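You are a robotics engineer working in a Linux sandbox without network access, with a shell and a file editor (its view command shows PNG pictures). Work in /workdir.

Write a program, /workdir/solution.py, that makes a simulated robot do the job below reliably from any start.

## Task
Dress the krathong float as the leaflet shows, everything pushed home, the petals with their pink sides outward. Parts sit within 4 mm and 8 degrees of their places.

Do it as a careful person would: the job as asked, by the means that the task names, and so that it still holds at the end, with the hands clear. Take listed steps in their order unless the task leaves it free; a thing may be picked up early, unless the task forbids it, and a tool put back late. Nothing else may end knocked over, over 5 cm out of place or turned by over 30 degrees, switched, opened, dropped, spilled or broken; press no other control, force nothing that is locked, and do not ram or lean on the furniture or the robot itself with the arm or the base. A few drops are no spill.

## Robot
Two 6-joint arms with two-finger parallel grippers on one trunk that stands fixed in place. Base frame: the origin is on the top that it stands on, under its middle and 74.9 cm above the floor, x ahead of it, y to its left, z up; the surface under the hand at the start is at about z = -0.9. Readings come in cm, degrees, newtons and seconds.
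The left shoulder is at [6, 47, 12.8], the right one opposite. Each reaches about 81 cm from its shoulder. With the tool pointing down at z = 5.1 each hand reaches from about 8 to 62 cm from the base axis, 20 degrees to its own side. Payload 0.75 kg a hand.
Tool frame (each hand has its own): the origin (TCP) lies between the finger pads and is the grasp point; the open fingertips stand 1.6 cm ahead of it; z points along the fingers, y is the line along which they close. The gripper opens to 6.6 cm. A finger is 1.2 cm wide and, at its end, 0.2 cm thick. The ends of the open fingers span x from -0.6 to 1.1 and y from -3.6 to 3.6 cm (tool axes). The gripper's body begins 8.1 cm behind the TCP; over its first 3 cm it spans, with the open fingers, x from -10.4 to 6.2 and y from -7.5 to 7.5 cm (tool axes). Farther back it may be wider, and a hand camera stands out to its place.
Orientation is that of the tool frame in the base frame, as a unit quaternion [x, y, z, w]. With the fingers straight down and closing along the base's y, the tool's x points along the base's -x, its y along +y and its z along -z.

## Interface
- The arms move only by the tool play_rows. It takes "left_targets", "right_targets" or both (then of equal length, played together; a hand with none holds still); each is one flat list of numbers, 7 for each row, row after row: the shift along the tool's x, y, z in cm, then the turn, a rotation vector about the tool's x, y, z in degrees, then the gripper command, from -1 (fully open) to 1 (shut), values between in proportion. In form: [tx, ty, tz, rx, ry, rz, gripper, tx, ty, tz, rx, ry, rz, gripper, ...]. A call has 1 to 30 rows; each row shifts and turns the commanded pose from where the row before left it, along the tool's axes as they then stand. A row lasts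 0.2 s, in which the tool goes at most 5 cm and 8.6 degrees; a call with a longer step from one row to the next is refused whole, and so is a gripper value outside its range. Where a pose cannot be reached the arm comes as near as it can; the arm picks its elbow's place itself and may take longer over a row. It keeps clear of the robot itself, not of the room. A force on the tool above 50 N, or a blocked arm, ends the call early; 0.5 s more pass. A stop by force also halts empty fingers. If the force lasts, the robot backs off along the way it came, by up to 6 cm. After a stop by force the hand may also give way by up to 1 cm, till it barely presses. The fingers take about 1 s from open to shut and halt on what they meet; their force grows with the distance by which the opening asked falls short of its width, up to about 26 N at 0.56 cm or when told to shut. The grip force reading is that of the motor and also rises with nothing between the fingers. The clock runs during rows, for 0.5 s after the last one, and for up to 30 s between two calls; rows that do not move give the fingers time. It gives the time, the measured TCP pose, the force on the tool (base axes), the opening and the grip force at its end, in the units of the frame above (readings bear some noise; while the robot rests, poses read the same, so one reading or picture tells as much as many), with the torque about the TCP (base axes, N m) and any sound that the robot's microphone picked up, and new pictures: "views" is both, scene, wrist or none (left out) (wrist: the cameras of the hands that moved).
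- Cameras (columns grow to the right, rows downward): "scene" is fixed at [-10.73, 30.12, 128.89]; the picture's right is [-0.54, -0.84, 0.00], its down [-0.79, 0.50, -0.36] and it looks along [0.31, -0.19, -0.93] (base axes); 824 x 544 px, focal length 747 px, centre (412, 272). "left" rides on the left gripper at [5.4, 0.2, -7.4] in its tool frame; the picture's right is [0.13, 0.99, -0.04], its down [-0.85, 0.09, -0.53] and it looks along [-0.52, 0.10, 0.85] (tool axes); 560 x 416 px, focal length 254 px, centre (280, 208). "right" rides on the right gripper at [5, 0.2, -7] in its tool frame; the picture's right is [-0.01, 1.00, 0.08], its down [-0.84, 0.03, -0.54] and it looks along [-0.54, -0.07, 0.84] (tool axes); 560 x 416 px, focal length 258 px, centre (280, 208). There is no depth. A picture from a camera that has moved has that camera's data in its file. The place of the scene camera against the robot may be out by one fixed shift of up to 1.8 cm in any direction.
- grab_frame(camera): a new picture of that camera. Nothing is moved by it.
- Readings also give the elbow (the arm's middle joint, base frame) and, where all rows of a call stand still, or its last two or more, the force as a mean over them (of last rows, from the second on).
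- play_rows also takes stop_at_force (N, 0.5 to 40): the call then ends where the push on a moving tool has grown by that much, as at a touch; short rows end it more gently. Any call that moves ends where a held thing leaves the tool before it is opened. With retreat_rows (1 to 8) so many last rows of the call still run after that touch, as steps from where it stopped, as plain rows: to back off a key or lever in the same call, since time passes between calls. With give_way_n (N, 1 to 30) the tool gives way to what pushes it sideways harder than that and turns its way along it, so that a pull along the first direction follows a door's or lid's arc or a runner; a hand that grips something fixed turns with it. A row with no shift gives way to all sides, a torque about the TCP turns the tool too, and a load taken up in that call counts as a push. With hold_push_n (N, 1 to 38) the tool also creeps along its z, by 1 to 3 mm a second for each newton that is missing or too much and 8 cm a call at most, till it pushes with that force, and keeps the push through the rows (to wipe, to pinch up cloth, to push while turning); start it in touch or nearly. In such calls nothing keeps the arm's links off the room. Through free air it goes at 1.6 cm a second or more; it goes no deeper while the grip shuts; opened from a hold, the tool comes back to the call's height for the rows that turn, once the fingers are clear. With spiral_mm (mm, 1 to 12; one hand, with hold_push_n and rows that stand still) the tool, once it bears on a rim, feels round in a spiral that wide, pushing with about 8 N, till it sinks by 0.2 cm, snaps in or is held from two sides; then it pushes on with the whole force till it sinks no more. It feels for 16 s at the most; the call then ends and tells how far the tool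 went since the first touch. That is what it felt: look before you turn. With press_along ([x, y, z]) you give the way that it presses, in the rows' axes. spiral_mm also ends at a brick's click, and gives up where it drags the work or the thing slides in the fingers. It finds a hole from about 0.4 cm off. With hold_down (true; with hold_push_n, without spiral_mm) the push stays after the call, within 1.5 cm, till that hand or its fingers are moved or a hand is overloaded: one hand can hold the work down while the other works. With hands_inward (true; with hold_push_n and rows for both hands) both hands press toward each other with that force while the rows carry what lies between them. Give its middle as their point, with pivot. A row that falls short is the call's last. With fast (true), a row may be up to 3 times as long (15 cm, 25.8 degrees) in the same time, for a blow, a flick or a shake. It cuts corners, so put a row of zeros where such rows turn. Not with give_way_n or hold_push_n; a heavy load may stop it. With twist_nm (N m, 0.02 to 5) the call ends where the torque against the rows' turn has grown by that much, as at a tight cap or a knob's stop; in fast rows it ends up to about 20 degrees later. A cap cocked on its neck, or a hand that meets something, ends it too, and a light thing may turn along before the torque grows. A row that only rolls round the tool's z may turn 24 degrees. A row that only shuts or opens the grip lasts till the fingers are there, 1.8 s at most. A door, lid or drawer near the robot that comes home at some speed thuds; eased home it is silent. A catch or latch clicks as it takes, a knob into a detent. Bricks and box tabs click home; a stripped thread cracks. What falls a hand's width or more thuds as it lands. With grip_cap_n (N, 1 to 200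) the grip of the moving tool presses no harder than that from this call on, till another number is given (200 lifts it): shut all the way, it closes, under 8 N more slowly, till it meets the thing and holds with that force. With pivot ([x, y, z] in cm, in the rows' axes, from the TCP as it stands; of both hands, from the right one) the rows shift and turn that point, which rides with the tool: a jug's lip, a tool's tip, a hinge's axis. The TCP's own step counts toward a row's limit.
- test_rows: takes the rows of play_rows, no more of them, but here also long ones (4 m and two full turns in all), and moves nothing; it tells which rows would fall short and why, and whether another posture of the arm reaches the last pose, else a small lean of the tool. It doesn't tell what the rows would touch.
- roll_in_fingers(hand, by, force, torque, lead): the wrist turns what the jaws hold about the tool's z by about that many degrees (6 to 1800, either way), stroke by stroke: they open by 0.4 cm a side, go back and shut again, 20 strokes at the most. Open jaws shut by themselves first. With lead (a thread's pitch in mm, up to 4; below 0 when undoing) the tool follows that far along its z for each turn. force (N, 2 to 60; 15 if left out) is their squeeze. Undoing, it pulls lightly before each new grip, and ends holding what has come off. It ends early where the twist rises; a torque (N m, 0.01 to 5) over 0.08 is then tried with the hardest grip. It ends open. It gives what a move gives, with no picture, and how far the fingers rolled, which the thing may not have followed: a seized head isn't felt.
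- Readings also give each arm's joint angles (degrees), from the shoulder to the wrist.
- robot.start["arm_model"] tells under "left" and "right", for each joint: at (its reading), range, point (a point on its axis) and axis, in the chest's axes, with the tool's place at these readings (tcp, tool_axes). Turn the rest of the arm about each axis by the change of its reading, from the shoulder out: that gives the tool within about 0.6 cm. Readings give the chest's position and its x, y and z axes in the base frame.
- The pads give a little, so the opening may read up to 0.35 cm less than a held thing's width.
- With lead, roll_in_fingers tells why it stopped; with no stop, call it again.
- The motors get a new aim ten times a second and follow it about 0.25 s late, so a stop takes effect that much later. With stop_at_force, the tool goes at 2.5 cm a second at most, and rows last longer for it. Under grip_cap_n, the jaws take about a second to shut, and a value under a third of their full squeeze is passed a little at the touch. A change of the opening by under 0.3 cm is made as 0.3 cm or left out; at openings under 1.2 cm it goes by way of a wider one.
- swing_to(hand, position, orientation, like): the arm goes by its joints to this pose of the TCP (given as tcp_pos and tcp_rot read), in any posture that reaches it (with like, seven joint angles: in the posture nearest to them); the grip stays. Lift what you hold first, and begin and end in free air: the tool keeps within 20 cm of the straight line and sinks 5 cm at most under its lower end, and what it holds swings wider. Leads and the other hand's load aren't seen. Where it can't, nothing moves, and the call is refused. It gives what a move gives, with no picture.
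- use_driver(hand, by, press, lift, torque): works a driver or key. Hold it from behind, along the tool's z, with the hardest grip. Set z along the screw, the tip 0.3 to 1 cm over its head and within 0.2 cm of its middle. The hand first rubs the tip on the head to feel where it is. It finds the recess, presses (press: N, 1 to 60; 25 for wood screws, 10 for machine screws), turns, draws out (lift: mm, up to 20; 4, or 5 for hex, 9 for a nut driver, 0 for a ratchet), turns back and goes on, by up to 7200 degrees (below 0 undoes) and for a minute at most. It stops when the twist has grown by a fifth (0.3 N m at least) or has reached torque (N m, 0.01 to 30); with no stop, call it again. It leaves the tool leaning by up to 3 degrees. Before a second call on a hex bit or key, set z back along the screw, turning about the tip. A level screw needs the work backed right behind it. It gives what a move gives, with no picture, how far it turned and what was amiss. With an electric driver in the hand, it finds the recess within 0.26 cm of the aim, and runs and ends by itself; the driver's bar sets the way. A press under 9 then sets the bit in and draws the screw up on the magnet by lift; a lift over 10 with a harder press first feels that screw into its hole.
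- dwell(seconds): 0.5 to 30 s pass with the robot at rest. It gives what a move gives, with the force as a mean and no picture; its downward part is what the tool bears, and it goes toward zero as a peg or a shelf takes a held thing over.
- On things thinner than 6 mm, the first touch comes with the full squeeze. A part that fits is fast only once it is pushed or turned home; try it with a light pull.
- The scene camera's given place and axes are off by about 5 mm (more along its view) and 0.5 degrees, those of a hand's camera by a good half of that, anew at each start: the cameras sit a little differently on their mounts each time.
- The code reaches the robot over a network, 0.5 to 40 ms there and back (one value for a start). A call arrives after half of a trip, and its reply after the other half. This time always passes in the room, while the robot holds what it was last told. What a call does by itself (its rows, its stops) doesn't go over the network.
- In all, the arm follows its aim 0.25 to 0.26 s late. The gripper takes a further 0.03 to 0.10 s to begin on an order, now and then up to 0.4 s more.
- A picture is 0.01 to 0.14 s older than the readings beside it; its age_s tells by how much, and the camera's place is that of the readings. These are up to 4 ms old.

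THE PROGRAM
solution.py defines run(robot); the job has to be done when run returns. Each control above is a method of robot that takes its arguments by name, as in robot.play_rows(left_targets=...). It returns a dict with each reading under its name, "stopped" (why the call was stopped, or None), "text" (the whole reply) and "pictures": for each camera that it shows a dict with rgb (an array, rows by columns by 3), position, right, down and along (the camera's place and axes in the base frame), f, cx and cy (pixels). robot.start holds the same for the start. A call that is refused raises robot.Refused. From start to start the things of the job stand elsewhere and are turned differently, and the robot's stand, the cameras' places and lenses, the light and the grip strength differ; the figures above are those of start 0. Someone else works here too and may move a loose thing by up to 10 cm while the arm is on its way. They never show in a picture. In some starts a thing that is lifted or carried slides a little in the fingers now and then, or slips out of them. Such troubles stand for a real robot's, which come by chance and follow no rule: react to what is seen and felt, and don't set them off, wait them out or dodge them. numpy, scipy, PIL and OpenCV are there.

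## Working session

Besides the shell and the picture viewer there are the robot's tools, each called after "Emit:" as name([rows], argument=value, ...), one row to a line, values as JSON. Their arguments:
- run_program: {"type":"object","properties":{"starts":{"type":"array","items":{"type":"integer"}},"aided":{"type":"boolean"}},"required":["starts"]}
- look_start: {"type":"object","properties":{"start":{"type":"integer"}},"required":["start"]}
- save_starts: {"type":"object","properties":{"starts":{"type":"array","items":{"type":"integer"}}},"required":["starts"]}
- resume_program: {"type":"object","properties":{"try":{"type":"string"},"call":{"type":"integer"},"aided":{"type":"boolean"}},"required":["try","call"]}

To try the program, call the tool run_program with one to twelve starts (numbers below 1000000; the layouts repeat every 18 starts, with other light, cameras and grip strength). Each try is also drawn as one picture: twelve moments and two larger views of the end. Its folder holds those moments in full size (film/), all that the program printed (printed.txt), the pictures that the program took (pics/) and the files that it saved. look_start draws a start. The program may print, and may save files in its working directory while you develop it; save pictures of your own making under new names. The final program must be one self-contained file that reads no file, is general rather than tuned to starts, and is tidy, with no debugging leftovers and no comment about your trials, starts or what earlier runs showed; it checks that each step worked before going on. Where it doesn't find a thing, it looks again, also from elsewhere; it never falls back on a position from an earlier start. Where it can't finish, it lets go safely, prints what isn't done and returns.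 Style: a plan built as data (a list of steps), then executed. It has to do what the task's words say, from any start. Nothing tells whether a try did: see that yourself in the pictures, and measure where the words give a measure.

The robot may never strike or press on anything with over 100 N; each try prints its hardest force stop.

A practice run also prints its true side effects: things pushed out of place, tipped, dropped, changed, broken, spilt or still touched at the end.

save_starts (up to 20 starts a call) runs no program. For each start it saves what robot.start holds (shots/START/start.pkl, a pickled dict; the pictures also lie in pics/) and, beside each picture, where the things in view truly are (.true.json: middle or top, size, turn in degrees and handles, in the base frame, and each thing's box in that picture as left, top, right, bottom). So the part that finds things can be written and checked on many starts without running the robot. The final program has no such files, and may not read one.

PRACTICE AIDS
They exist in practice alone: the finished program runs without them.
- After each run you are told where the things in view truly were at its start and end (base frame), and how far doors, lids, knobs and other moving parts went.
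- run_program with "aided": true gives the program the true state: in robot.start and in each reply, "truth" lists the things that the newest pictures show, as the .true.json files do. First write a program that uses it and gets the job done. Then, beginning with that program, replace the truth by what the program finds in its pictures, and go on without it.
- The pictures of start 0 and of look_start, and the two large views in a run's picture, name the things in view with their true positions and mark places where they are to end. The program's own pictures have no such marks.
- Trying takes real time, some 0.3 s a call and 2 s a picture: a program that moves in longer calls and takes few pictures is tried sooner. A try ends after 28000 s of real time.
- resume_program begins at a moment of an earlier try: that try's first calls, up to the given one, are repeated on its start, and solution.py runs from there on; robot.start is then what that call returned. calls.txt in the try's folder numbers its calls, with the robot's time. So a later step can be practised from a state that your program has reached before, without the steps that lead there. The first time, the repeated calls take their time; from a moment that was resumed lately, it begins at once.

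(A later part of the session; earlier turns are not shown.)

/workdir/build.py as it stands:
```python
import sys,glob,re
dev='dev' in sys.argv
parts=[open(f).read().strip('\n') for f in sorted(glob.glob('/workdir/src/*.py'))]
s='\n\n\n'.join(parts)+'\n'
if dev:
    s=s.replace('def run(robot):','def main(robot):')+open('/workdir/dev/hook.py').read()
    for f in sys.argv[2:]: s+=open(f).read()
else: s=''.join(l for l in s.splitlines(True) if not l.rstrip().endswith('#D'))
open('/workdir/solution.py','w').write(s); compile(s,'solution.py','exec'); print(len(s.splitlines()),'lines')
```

Emit:
run_program(starts=[361839,84308,305858,891666,981064,776705,306276,507091,602241,274943,190035,871351])

```text
start 361839: the program ran to its end; ended at 2075 s after 1427 calls; force stops 0; side effects: none; picture: runs/041_start361839/film.png
truly, at the start (base frame, cm): banana trunk float middle [38.6, -3.0, 1.0], turned -74.0 degrees; marigold middle [27.9, -23.8, 2.2], turned 112.0 degrees; marigold middle [28.6, -31.0, 2.2], turned 39.0 degrees; marigold middle [29.2, -38.1, 2.2], turned 9.0 degrees; marigold middle [34.9, -26.5, 2.2], turned 85.0 degrees; marigold middle [35.6, -34.2, 2.2], turned 71.0 degrees; folded leaf petal middle [20.7, 32.0, 4.5], turned -89.0 degrees; folded leaf petal middle [20.8, 21.5, 4.5], turned -89.0 degrees; folded leaf petal middle [28.0, 32.1, 4.5], turned -89.0 degrees; folded leaf petal middle [28.1, 21.6, 4.5], turned -89.0 degrees; folded leaf petal middle [35.3, 32.3, 4.5], turned -89.0 degrees; folded leaf petal middle [35.4, 21.7, 4.5], turned -89.0 degrees; folded leaf petal middle [42.6, 32.4, 4.5], turned -89.0 degrees; folded leaf petal middle [42.7, 21.8, 4.5], turned -89.0 degrees; incense stick middle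 [48.7, -21.3, 7.7], turned -85.0 degrees; incense stick middle [49.8, -28.9, 7.7], turned -85.0 degrees
truly, at the end (base frame, cm): banana trunk float middle [35.9, -8.3, 1.0], turned -76.0 degrees; marigold middle [31.3, -6.5, 3.5], turned 141.0 degrees; marigold middle [32.8, -12.1, 3.5], turned 130.0 degrees; marigold middle [38.6, -12.6, 3.5], turned 33.0 degrees; marigold middle [36.3, -3.3, 3.5], turned 142.0 degrees; marigold middle [40.8, -7.2, 3.5], turned 136.0 degrees; folded leaf petal middle [33.9, 0.0, 5.8], turned -166.0 degrees; folded leaf petal middle [42.8, -12.5, 5.8], turned 59.0 degrees; folded leaf petal middle [29.0, -4.2, 5.8], turned -121.0 degrees; folded leaf petal middle [31.9, -15.3, 5.8], turned -31.0 degrees; folded leaf petal middle [44.2, -6.3, 5.8], turned 104.0 degrees; folded leaf petal middle [38.0, -16.7, 5.8], turned 14.0 degrees; folded leaf petal middle [40.0, -1.4, 5.8], turned 149.0 degrees; folded leaf petal middle [27.6, -10.4, 5.8], turned -76.0 degrees; yellow candle middle [35.9, -8.3, 6.0], turned -30.0 degrees; incense stick middle [35.1, -10.7, 9.1], turned -50.0 degrees
The krathong is dressed.

start 84308: the program ran to its end; ended at 1621 s after 1123 calls; force stops 0; side effects: none; picture: runs/041_start84308/film.png
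truly, at the start (base frame, cm): banana trunk float middle [34.7, 1.8, 1.7], turned -84.0 degrees; marigold middle [24.3, -19.4, 2.9], turned -131.0 degrees; marigold middle [24.9, -26.6, 2.9], turned 107.0 degrees; marigold middle [25.4, -33.7, 2.9], turned 40.0 degrees; marigold middle [31.2, -22.3, 2.9], turned -114.0 degrees; marigold middle [31.8, -29.9, 2.9], turned -111.0 degrees; folded leaf petal middle [17.1, 34.2, 5.2], turned -84.0 degrees; folded leaf petal middle [18.3, 23.7, 5.2], turned -84.0 degrees; folded leaf petal middle [24.4, 35.0, 5.2], turned -84.0 degrees; folded leaf petal middle [25.5, 24.5, 5.2], turned -84.0 degrees; folded leaf petal middle [31.6, 35.8, 5.2], turned -84.0 degrees; folded leaf petal middle [32.7, 25.4, 5.2], turned -84.0 degrees; folded leaf petal middle [38.8, 36.6, 5.2], turned -83.0 degrees; folded leaf petal middle [40.0, 26.2, 5.2], turned -84.0 degrees; yellow candle middle [38.7, -25.5, 5.4], turned 5.0 degrees; incense stick middle [45.3, -17.5, 8.4], turned -86.0 degrees
truly, at the end (base frame, cm): banana trunk float middle [34.9, 1.6, 1.7], turned -84.0 degrees; marigold middle [35.9, 6.5, 4.2], turned -166.0 degrees; marigold middle [30.6, 4.1, 4.2], turned 148.0 degrees; marigold middle [39.8, 2.1, 4.2], turned 19.0 degrees; marigold middle [36.9, -2.9, 4.2], turned -65.0 degrees; marigold middle [31.2, -1.7, 4.2], turned -43.0 degrees; folded leaf petal middle [34.0, 10.2, 6.6], turned -174.0 degrees; folded leaf petal middle [28.7, 6.6, 6.6], turned -129.0 degrees; folded leaf petal middle [43.4, 2.5, 6.6], turned 96.0 degrees; folded leaf petal middle [35.7, -6.9, 6.6], turned 6.0 degrees; folded leaf petal middle [29.9, -4.5, 6.6], turned -39.0 degrees; folded leaf petal middle [26.3, 0.7, 6.6],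 turned -84.0 degrees; folded leaf petal middle [39.8, 7.8, 6.6], turned 141.0 degrees; folded leaf petal middle [41.0, -3.4, 6.6], turned 52.0 degrees; yellow candle middle [34.9, 1.6, 6.7], turned 93.0 degrees; incense stick middle [34.0, -0.3, 9.8], turned -62.0 degrees
The krathong is dressed.

start 305858: the program ran to its end; ended at 1741 s after 1188 calls; force stops 0; side effects: none; picture: runs/041_start305858/film.png
truly, at the start (base frame, cm): banana trunk float middle [34.3, -2.2, 1.4], turned -93.0 degrees; marigold middle [22.1, -21.1, 2.5], turned -130.0 degrees; marigold middle [23.1, -35.3, 2.5], turned 32.0 degrees; marigold middle [28.9, -23.9, 2.5], turned -105.0 degrees; marigold middle [29.5, -31.5, 2.5], turned 114.0 degrees; folded leaf petal middle [16.9, 32.4, 4.8], turned -85.0 degrees; folded leaf petal middle [17.9, 22.1, 4.8], turned -85.0 degrees; folded leaf petal middle [24.1, 33.1, 4.8], turned -85.0 degrees; folded leaf petal middle [25.0, 22.7, 4.8], turned -85.0 degrees; folded leaf petal middle [31.2, 33.7, 4.8], turned -85.0 degrees; folded leaf petal middle [32.2, 23.3, 4.8], turned -85.0 degrees; folded leaf petal middle [38.4, 34.3, 4.8], turned -85.0 degrees; folded leaf petal middle [39.3, 24.0, 4.8], turned -85.0 degrees; yellow candle middle [36.3, -27.2, 5.0], turned -89.0 degrees; incense stick middle [42.9, -19.2, 8.0], turned -86.0 degrees; incense stick middle [43.1, -26.7, 8.0], turned -86.0 degrees
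truly, at the end (base frame, cm): banana trunk float middle [34.3, -2.4, 1.4], turned -91.0 degrees; marigold middle [30.4, 0.5, 3.9], turned 178.0 degrees; marigold middle [39.2, -2.5, 3.9], turned 137.0 degrees; marigold middle [35.8, -7.1, 3.9], turned 14.0 degrees; marigold middle [35.9, 2.2, 3.9], turned -48.0 degrees; marigold middle [30.3, -5.3, 3.9], turned -157.0 degrees; folded leaf petal middle [34.4, 6.0, 6.2], turned 180.0 degrees; folded leaf petal middle [28.9, 3.2, 6.2], turned -136.0 degrees; folded leaf petal middle [40.0, 3.1, 6.2], turned 134.0 degrees; folded leaf petal middle [34.3, -10.9, 6.2], turned -1.0 degrees; folded leaf petal middle [28.8, -7.9, 6.2], turned -46.0 degrees; folded leaf petal middle [39.8, -8.0, 6.2], turned 44.0 degrees; folded leaf petal middle [42.8, -2.5, 6.2], turned 90.0 degrees; folded leaf petal middle [25.9, -2.3, 6.2], turned -90.0 degrees; yellow candle middle [34.3, -2.4, 6.3], turned -21.0 degrees; incense stick middle [33.0, -4.5, 9.3], turned -62.0 degrees
The krathong is dressed.

start 891666: the program ran to its end; ended at 2005 s after 1393 calls; force stops 0; side effects: none; picture: runs/041_start891666/film.png
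truly, at the start (base frame, cm): banana trunk float middle [35.9, 0.9, 1.1], turned -88.0 degrees; marigold middle [26.1, -19.3, 2.4], turned -30.0 degrees; marigold middle [26.8, -26.7, 2.4], turned -40.0 degrees; marigold middle [27.4, -34.2, 2.4], turned 15.0 degrees; marigold middle [33.4, -22.2, 2.4], turned -160.0 degrees; marigold middle [34.1, -30.1, 2.4], turned -44.0 degrees; folded leaf petal middle [18.6, 32.6, 4.8], turned -80.0 degrees; folded leaf petal middle [20.6, 21.8, 4.8], turned -80.0 degrees; folded leaf petal middle [26.1, 33.9, 4.8], turned -80.0 degrees; folded leaf petal middle [28.0, 23.1, 4.8], turned -80.0 degrees; folded leaf petal middle [33.5, 35.3, 4.8], turned -80.0 degrees; folded leaf petal middle [35.5, 24.5, 4.8], turned -80.0 degrees; folded leaf petal middle [41.0, 36.6, 4.8], turned -80.0 degrees; folded leaf petal middle [42.9, 25.8, 4.8], turned -80.0 degrees; incense stick middle [47.7, -16.7, 8.1], turned -85.0 degrees; incense stick middle [48.5, -24.7, 8.1], turned -85.0 degrees
truly, at the end (base frame, cm): banana trunk float middle [35.9, 0.9, 1.1], turned -88.0 degrees; marigold middle [41.0, 1.0, 3.7], turned -74.0 degrees; marigold middle [31.6, 3.8, 3.7], turned -85.0 degrees; marigold middle [37.6, -4.0, 3.7], turned -4.0 degrees; marigold middle [31.8, -2.3, 3.7], turned -103.0 degrees; marigold middle [37.3, 5.8, 3.7], turned -53.0 degrees; folded leaf petal middle [35.6, 9.8, 6.2], turned -178.0 degrees; folded leaf petal middle [26.9, 0.6, 6.2], turned -87.0 degrees; folded leaf petal middle [44.9, 1.2, 6.2], turned 92.0 degrees; folded leaf petal middle [29.9, 6.5, 6.2], turned -132.0 degrees; folded leaf petal middle [30.3, -5.2, 6.2], turned -43.0 degrees; folded leaf petal middle [36.2, -8.1, 6.2],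 turned 2.0 degrees; folded leaf petal middle [41.5, 6.9, 6.2], turned 137.0 degrees; folded leaf petal middle [41.9, -4.8, 6.2], turned 47.0 degrees; yellow candle middle [35.9, 0.8, 6.3], turned -131.0 degrees; incense stick middle [35.0, -1.0, 9.5], turned -64.0 degrees
The krathong is dressed.

start 981064: the program ran to its end; ended at 2007 s after 603 calls; force stops 0; side effects: none; picture: runs/041_start981064/film.png
truly, at the start (base frame, cm): banana trunk float middle [33.3, -5.7, 1.9], turned -85.0 degrees; marigold middle [24.6, -27.8, 3.1], turned -82.0 degrees; marigold middle [25.2, -35.0, 3.1], turned -122.0 degrees; marigold middle [25.9, -42.2, 3.1], turned -11.0 degrees; marigold middle [31.6, -30.6, 3.1], turned -71.0 degrees; marigold middle [32.3, -38.2, 3.1], turned -98.0 degrees; folded leaf petal middle [15.0, 23.2, 5.5], turned -72.0 degrees; folded leaf petal middle [18.3, 13.1, 5.5], turned -72.0 degrees; folded leaf petal middle [22.0, 25.5, 5.5], turned -72.0 degrees; folded leaf petal middle [25.2, 15.4, 5.5], turned -72.0 degrees; folded leaf petal middle [29.0, 27.7, 5.5], turned -72.0 degrees; folded leaf petal middle [32.2, 17.6, 5.5], turned -72.0 degrees; folded leaf petal middle [35.9, 29.9, 5.5], turned -72.0 degrees; folded leaf petal middle [39.1, 19.8, 5.5], turned -72.0 degrees; yellow candle middle [39.1, -33.8, 5.6], turned -60.0 degrees; incense stick middle [45.6, -25.2, 8.7], turned -85.0 degrees
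truly, at the end (base frame, cm): banana trunk float middle [33.3, -5.7, 1.9], turned -85.0 degrees; marigold middle [24.6, -27.8, 3.1], turned -82.0 degrees; marigold middle [25.2, -35.0, 3.1], turned -122.0 degrees; marigold middle [25.9, -42.2, 3.1], turned -11.0 degrees; marigold middle [31.6, -30.6, 3.1], turned -71.0 degrees; marigold middle [32.3, -38.2, 3.1], turned -98.0 degrees; folded leaf petal middle [15.0, 23.2, 5.5], turned -72.0 degrees; folded leaf petal middle [18.3, 13.1, 5.5], turned -72.0 degrees; folded leaf petal middle [22.0, 25.5, 5.5], turned -72.0 degrees; folded leaf petal middle [25.2, 15.4, 5.5], turned -72.0 degrees; folded leaf petal middle [29.0, 27.7, 5.5], turned -72.0 degrees; folded leaf petal middle [32.2, 17.6, 5.5], turned -72.0 degrees; folded leaf petal middle [35.9, 29.9, 5.5], turned -72.0 degrees; folded leaf petal middle [39.1, 19.8, 5.5], turned -72.0 degrees; yellow candle middle [39.1, -33.8, 5.6], turned -60.0 degrees; incense stick middle [45.6, -25.2, 8.7], turned -85.0 degrees
Not done, since not all parts are to be seen. The float lacks: candle, petal, petal, petal, petal, petal, petal, petal, petal, marigold, marigold, marigold, marigold, marigold, incense, incense, incense.

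start 776705: the program ran to its end; ended at 1961 s after 1332 calls; force stops 0; side effects: none; picture: runs/041_start776705/film.png
truly, at the start (base frame, cm): banana trunk float middle [34.9, -4.7, 1.6], turned -96.0 degrees; marigold middle [21.2, -21.8, 2.8], turned -171.0 degrees; marigold middle [20.8, -29.1, 2.8], turned -25.0 degrees; marigold middle [20.5, -36.4, 2.8], turned -81.0 degrees; marigold middle [27.8, -25.5, 2.8], turned -95.0 degrees; marigold middle [27.4, -33.3, 2.8], turned -99.0 degrees; folded leaf petal middle [21.4, 34.6, 5.1], turned -94.0 degrees; folded leaf petal middle [20.7, 24.0, 5.1], turned -94.0 degrees; folded leaf petal middle [28.8, 34.1, 5.1], turned -94.0 degrees; folded leaf petal middle [28.1, 23.5, 5.1], turned -94.0 degrees; folded leaf petal middle [36.2, 33.7, 5.1], turned -94.0 degrees; folded leaf petal middle [35.5, 23.0, 5.1], turned -94.0 degrees; folded leaf petal middle [43.5, 33.2, 5.1], turned -94.0 degrees; folded leaf petal middle [42.8, 22.5, 5.1], turned -94.0 degrees; yellow candle middle [34.9, -29.8, 5.3], turned 103.0 degrees; incense stick middle [42.7, -22.6, 8.4], turned -93.0 degrees
truly, at the end (base frame, cm): banana trunk float middle [34.8, -5.0, 1.6], turned -96.0 degrees; marigold middle [31.0, -1.6, 4.1], turned 131.0 degrees; marigold middle [39.8, -5.5, 4.1], turned -25.0 degrees; marigold middle [35.8, -9.9, 4.1], turned -126.0 degrees; marigold middle [36.8, -0.3, 4.1], turned -47.0 degrees; marigold middle [30.4, -7.5, 4.1], turned -14.0 degrees; folded leaf petal middle [41.0, 0.2, 6.5], turned 129.0 degrees; folded leaf petal middle [26.0, -4.2, 6.5], turned -96.0 degrees; folded leaf petal middle [29.7, 1.3, 6.5], turned -140.0 degrees; folded leaf petal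 middle [34.0, -13.7, 6.5], turned -7.0 degrees; folded leaf petal middle [28.5, -10.1, 6.5], turned -51.0 degrees; folded leaf petal middle [39.9, -11.2, 6.5], turned 40.0 degrees; folded leaf petal middle [35.6, 3.7, 6.5], turned 174.0 degrees; folded leaf petal middle [43.5, -5.8, 6.5], turned 84.0 degrees; yellow candle middle [34.8, -5.0, 6.7], turned 129.0 degrees; incense stick middle [33.3, -6.7, 9.8], turned -74.0 degrees
The krathong is dressed.

start 306276: the program ran to its end; ended at 1865 s after 1250 calls; force stops 0; side effects: none; picture: runs/041_start306276/film.png
truly, at the start (base frame, cm): banana trunk float middle [39.2, -3.1, 1.6], turned -88.0 degrees; marigold middle [28.7, -27.2, 2.9], turned -121.0 degrees; marigold middle [30.0, -34.5, 2.9], turned 77.0 degrees; marigold middle [31.3, -41.7, 2.9], turned -32.0 degrees; marigold middle [36.1, -29.4, 2.9], turned -33.0 degrees; marigold middle [37.5, -37.1, 2.9], turned 38.0 degrees; folded leaf petal middle [20.0, 31.6, 5.3], turned -85.0 degrees; folded leaf petal middle [21.1, 20.9, 5.3], turned -85.0 degrees; folded leaf petal middle [27.5, 32.3, 5.3], turned -85.0 degrees; folded leaf petal middle [28.5, 21.5, 5.3], turned -85.0 degrees; folded leaf petal middle [34.9, 33.0, 5.3], turned -85.0 degrees; folded leaf petal middle [35.9, 22.2, 5.3], turned -85.0 degrees; folded leaf petal middle [42.4, 33.7, 5.3], turned -85.0 degrees; folded leaf petal middle [43.4, 22.9, 5.3], turned -85.0 degrees; yellow candle middle [44.0, -31.9, 5.4], turned -128.0 degrees; incense stick middle [49.8, -22.9, 8.6], turned -80.0 degrees
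truly, at the end (base frame, cm): banana trunk float middle [32.4, 3.5, 1.6], turned -88.0 degrees; marigold middle [33.8, 8.4, 4.3], turned -3.0 degrees; marigold middle [34.1, -1.3, 4.3], turned 146.0 degrees; marigold middle [37.4, 3.6, 4.3], turned 53.0 degrees; marigold middle [28.2, 6.4, 4.3], turned 29.0 degrees; marigold middle [28.3, 0.4, 4.3], turned 48.0 degrees; folded leaf petal middle [41.2, 3.8, 6.6], turned 91.0 degrees; folded leaf petal middle [32.6, -5.3, 6.6], turned 2.0 degrees; folded leaf petal middle [32.1, 12.3, 6.6], turned -179.0 degrees; folded leaf petal middle [23.6, 3.2, 6.6], turned -89.0 degrees; folded leaf petal middle [26.7, -2.5, 6.6], turned -43.0 degrees; folded leaf petal middle [26.4, 9.1, 6.6], turned -133.0 degrees; folded leaf petal middle [38.0, 9.4, 6.6], turned 136.0 degrees; folded leaf petal middle [38.3, -2.1, 6.6], turned 48.0 degrees; yellow candle middle [32.4, 3.5, 6.8], turned -88.0 degrees; incense stick middle [31.2, 1.3, 9.9], turned -41.0 degrees
The krathong is dressed.

start 507091: the program ran to its end; ended at 1627 s after 1103 calls; force stops 0; side effects: none; picture: runs/041_start507091/film.png
truly, at the start (base frame, cm): banana trunk float middle [39.8, -2.3, 1.3], turned -88.0 degrees; marigold middle [28.2, -23.3, 2.5], turned -176.0 degrees; marigold middle [28.7, -30.3, 2.5], turned 28.0 degrees; marigold middle [34.9, -26.1, 2.5], turned 103.0 degrees; marigold middle [35.5, -33.5, 2.5], turned 131.0 degrees; folded leaf petal middle [21.7, 33.2, 4.7], turned -89.0 degrees; folded leaf petal middle [22.0, 22.9, 4.7], turned -89.0 degrees; folded leaf petal middle [28.8, 33.3, 4.7], turned -89.0 degrees; folded leaf petal middle [29.1, 23.1, 4.7], turned -89.0 degrees; folded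 leaf petal middle [35.9, 33.5, 4.7], turned -89.0 degrees; folded leaf petal middle [36.2, 23.2, 4.7], turned -89.0 degrees; folded leaf petal middle [43.0, 33.7, 4.7], turned -88.0 degrees; folded leaf petal middle [43.3, 23.4, 4.7], turned -89.0 degrees; yellow candle middle [42.2, -29.3, 4.9], turned -155.0 degrees; incense stick middle [48.5, -21.5, 7.9], turned -86.0 degrees; incense stick middle [49.1, -28.9, 7.9], turned -86.0 degrees
truly, at the end (base frame, cm): banana trunk float middle [40.1, -2.2, 1.3], turned -88.0 degrees; marigold middle [36.2, -5.2, 3.8], turned 153.0 degrees; marigold middle [41.4, 2.4, 3.8], turned 5.0 degrees; marigold middle [44.9, -2.1, 3.8], turned 171.0 degrees; marigold middle [36.1, 0.5, 3.8], turned 143.0 degrees; marigold middle [41.7, -6.8, 3.8], turned 114.0 degrees; folded leaf petal middle [45.4, 3.4, 6.1], turned 137.0 degrees; folded leaf petal middle [45.7, -7.5, 6.1], turned 47.0 degrees; folded leaf petal middle [48.4, -2.0, 6.1], turned 90.0 degrees; folded leaf petal middle [40.4, -10.6, 6.1], turned 2.0 degrees; folded leaf petal middle [34.4, 3.1, 6.1], turned -133.0 degrees; folded leaf petal middle [31.7, -2.5, 6.1], turned -88.0 degrees; folded leaf petal middle [39.8, 6.2, 6.1], turned -178.0 degrees; folded leaf petal middle [34.8, -7.9, 6.0], turned -44.0 degrees; yellow candle middle [40.0, -2.3, 6.2], turned -107.0 degrees; incense stick middle [38.8, -4.4, 9.2], turned -63.0 degrees
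The krathong is dressed.

start 602241: the program ran to its end; ended at 1954 s after 1373 calls; force stops 0; side effects: none; picture: runs/041_start602241/film.png
truly, at the start (base frame, cm): banana trunk float middle [39.9, -7.0, 1.1], turned -89.0 degrees; marigold middle [28.4, -27.0, 2.2], turned 102.0 degrees; marigold middle [29.3, -33.9, 2.2], turned 142.0 degrees; marigold middle [30.1, -40.8, 2.2], turned 110.0 degrees; marigold middle [35.3, -29.4, 2.2], turned -148.0 degrees; marigold middle [36.2, -36.8, 2.2], turned 158.0 degrees; folded leaf petal middle [19.2, 28.1, 4.5], turned -86.0 degrees; folded leaf petal middle [19.8, 17.9, 4.5], turned -86.0 degrees; folded leaf petal middle [26.2, 28.6, 4.5], turned -86.0 degrees; folded leaf petal middle [26.9, 18.4, 4.5], turned -86.0 degrees; folded leaf petal middle [33.3, 29.0, 4.5], turned -86.0 degrees; folded leaf petal middle [33.9, 18.8, 4.5], turned -86.0 degrees; folded leaf petal middle [40.3, 29.5, 4.5], turned -86.0 degrees; folded leaf petal middle [41.0, 19.3, 4.5], turned -86.0 degrees; incense stick middle [48.8, -23.8, 7.6], turned -83.0 degrees; incense stick middle [49.7, -31.2, 7.6], turned -83.0 degrees
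truly, at the end (base frame, cm): banana trunk float middle [39.1, -7.2, 1.1], turned -96.0 degrees; marigold middle [41.1, -2.8, 3.5], turned 21.0 degrees; marigold middle [34.9, -9.6, 3.5], turned 73.0 degrees; marigold middle [43.9, -7.8, 3.5], turned 93.0 degrees; marigold middle [35.6, -3.9, 3.5], turned -75.0 degrees; marigold middle [40.1, -11.9, 3.5], turned 135.0 degrees; folded leaf petal middle [39.9, 0.9, 5.8], turned 173.0 degrees; folded leaf petal middle [47.2, -8.1, 5.8], turned 83.0 degrees; folded leaf petal middle [30.9, -6.3, 5.8], turned -96.0 degrees; folded leaf petal middle [34.3, -1.0, 5.8], turned -140.0 degrees; folded leaf petal middle [44.0, -13.4, 5.8], turned 39.0 degrees; folded leaf petal middle [45.3, -2.4, 5.8], turned 128.0 degrees; folded leaf petal middle [32.9, -12.0, 5.8], turned -51.0 degrees; folded leaf petal middle [38.2, -15.3, 5.8], turned -6.0 degrees; yellow candle middle [39.1, -7.2, 6.0], turned -147.0 degrees; incense stick middle [37.6, -9.1, 8.9], turned -62.0 degrees
The krathong is dressed.

start 274943: the program ran to its end; ended at 1971 s after 1326 calls; force stops 0; side effects: none; picture: runs/041_start274943/film.png
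truly, at the start (base frame, cm): banana trunk float middle [35.4, -6.6, 1.1], turned -97.0 degrees; marigold middle [22.8, -24.0, 2.4], turned 67.0 degrees; marigold middle [22.2, -31.3, 2.4], turned -26.0 degrees; marigold middle [21.6, -38.6, 2.4], turned -93.0 degrees; marigold middle [29.3, -27.9, 2.4], turned -177.0 degrees; marigold middle [28.6, -35.7, 2.4], turned -140.0 degrees; folded leaf petal middle [24.9, 29.9, 4.7], turned -91.0 degrees; folded leaf petal middle [24.7, 19.2, 4.7], turned -91.0 degrees; folded leaf petal middle [32.3, 29.8, 4.7], turned -91.0 degrees; folded leaf petal middle [32.1, 19.1, 4.7], turned -91.0 degrees; folded leaf petal middle [39.7, 29.7, 4.7], turned -91.0 degrees; folded leaf petal middle [39.5, 19.0, 4.7], turned -91.0 degrees; folded leaf petal middle [47.1, 29.6, 4.7], turned -91.0 degrees; folded leaf petal middle [46.9, 18.9, 4.7], turned -91.0 degrees; yellow candle middle [36.2, -32.4, 4.9], turned 169.0 degrees; incense stick middle [44.4, -25.4, 8.0], turned -95.0 degrees
truly, at the end (base frame, cm): banana trunk float middle [35.3, -6.2, 1.1], turned -99.0 degrees; marigold middle [40.3, -7.0, 3.7], turned 59.0 degrees; marigold middle [30.8, -8.6, 3.7], turned -60.0 degrees; marigold middle [36.1, -11.2, 3.7], turned -131.0 degrees; marigold middle [31.7, -2.7, 3.7], turned -139.0 degrees; marigold middle [37.6, -1.7, 3.7], turned -82.0 degrees; folded leaf petal middle [30.5, 0.3, 6.1], turned -143.0 degrees; folded leaf petal middle [43.9, -7.5, 6.1], turned 81.0 degrees; folded leaf petal middle [40.1, -12.7, 6.1], turned 37.0 degrees; folded leaf petal middle [28.8, -11.0, 6.1], turned -54.0 degrees; folded leaf petal middle [36.6, 2.4, 6.1], turned 171.0 degrees; folded leaf petal middle [34.0, -14.9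, 6.1], turned -9.0 degrees; folded leaf petal middle [41.8, -1.4, 6.1], turned 126.0 degrees; folded leaf petal middle [26.7, -4.9, 6.1], turned -99.0 degrees; yellow candle middle [35.3, -6.2, 6.2], turned -168.0 degrees; incense stick middle [33.7, -7.8, 9.4], turned -68.0 degrees
The krathong is dressed.

start 190035: the program ran to its end; ended at 1847 s after 1220 calls; force stops 0; side effects: none; picture: runs/041_start190035/film.png
truly, at the start (base frame, cm): banana trunk float middle [36.7, -2.7, 1.8], turned -94.0 degrees; marigold middle [24.2, -22.5, 3.0], turned 151.0 degrees; marigold middle [23.9, -29.4, 3.0], turned 170.0 degrees; marigold middle [23.7, -36.4, 3.0], turned 142.0 degrees; marigold middle [30.5, -26.0, 3.0], turned -121.0 degrees; marigold middle [30.3, -33.4, 3.0], turned 104.0 degrees; folded leaf petal middle [25.3, 32.6, 5.2], turned -92.0 degrees; folded leaf petal middle [25.0, 22.5, 5.2], turned -92.0 degrees; folded leaf petal middle [32.4, 32.4, 5.2], turned -92.0 degrees; folded leaf petal middle [32.0, 22.2, 5.2], turned -92.0 degrees; folded leaf petal middle [39.4, 32.2, 5.2], turned -92.0 degrees; folded leaf petal middle [39.1, 22.0, 5.2], turned -92.0 degrees; folded leaf petal middle [46.4, 31.9, 5.2], turned -92.0 degrees; folded leaf petal middle [46.1, 21.7, 5.2], turned -92.0 degrees; yellow candle middle [37.4, -29.9, 5.4], turned -64.0 degrees; incense stick middle [44.5, -22.5, 8.3], turned -92.0 degrees
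truly, at the end (base frame, cm): banana trunk float middle [36.9, -2.6, 1.8], turned -93.0 degrees; marigold middle [38.7, 1.8, 4.3], turned 115.0 degrees; marigold middle [32.9, -5.2, 4.3], turned 144.0 degrees; marigold middle [41.8, -2.9, 4.3], turned 126.0 degrees; marigold middle [38.1, -7.3, 4.3], turned -68.0 degrees; marigold middle [33.2, 0.4, 4.3], turned 156.0 degrees; folded leaf petal middle [42.6, 2.5, 6.5], turned 131.0 degrees; folded leaf petal middle [45.2, -3.1, 6.5], turned 87.0 degrees; folded leaf petal middle [31.8, 3.1, 6.5], turned -138.0 degrees; folded leaf petal middle [36.5, -11.0, 6.5], turned -3.0 degrees; folded leaf petal middle [28.6, -2.2, 6.5], turned -93.0 degrees; folded leaf petal middle [31.2, -7.7, 6.5], turned -48.0 degrees; folded leaf petal middle [37.4, 5.7, 6.5], turned 177.0 degrees; folded leaf petal middle [42.0, -8.4, 6.5], turned 42.0 degrees; yellow candle middle [36.9, -2.6, 6.7], turned -13.0 degrees; incense stick middle [35.5, -4.4, 9.6], turned -65.0 degrees
The krathong is dressed.

start 871351: the program ran to its end; ended at 1525 s after 1020 calls; force stops 0; side effects: none; picture: runs/041_start871351/film.png
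truly, at the start (base frame, cm): banana trunk float middle [36.4, -2.1, 1.6], turned -90.0 degrees; marigold middle [24.2, -22.3, 2.8], turned 28.0 degrees; marigold middle [24.5, -29.6, 2.8], turned -129.0 degrees; marigold middle [24.8, -36.8, 2.8], turned 86.0 degrees; marigold middle [31.1, -25.4, 2.8], turned -118.0 degrees; marigold middle [31.5, -33.1, 2.8], turned -150.0 degrees; folded leaf petal middle [20.2, 36.0, 5.2], turned -97.0 degrees; folded leaf petal middle [19.0, 25.4, 5.2], turned -97.0 degrees; folded leaf petal middle [27.5, 35.2, 5.2], turned -97.0 degrees; folded leaf petal middle [26.3, 24.6, 5.2], turned -97.0 degrees; folded leaf petal middle [34.9, 34.3, 5.2], turned -97.0 degrees; folded leaf petal middle [33.6, 23.7, 5.2], turned -97.0 degrees; folded leaf petal middle [42.2, 33.5, 5.2], turned -96.0 degrees; folded leaf petal middle [41.0, 22.9, 5.2], turned -97.0 degrees; yellow candle middle [38.6, -28.9, 5.3], turned 81.0 degrees; incense stick middle [45.3, -20.7, 8.5], turned -87.0 degrees
truly, at the end (base frame, cm): banana trunk float middle [36.4, -2.2, 1.6], turned -89.0 degrees; marigold middle [37.9, 2.6, 4.2], turned 73.0 degrees; marigold middle [41.4, -2.1, 4.2], turned -160.0 degrees; marigold middle [32.3, -5.2, 4.2], turned 57.0 degrees; marigold middle [38.0, -7.0, 4.2], turned -67.0 degrees; marigold middle [32.2, 0.8, 4.2], turned -95.0 degrees; folded leaf petal middle [45.2, -2.1, 6.5], turned 91.0 degrees; folded leaf petal middle [42.0, 3.6, 6.5], turned 136.0 degrees; folded leaf petal middle [30.7, -8.0, 6.5], turned -45.0 degrees; folded leaf petal middle [36.5, -11.0, 6.5], turned 1.0 degrees; folded leaf petal middle [30.6, 3.4, 6.5], turned -134.0 degrees; folded leaf petal middle [42.2, -7.8, 6.5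], turned 46.0 degrees; folded leaf petal middle [36.3, 6.6, 6.5], turned -179.0 degrees; folded leaf petal middle [27.6, -2.3, 6.5], turned -90.0 degrees; yellow candle middle [36.4, -2.2, 6.7], turned 104.0 degrees; incense stick middle [35.4, -3.9, 9.8], turned -66.0 degrees
The krathong is dressed.
```

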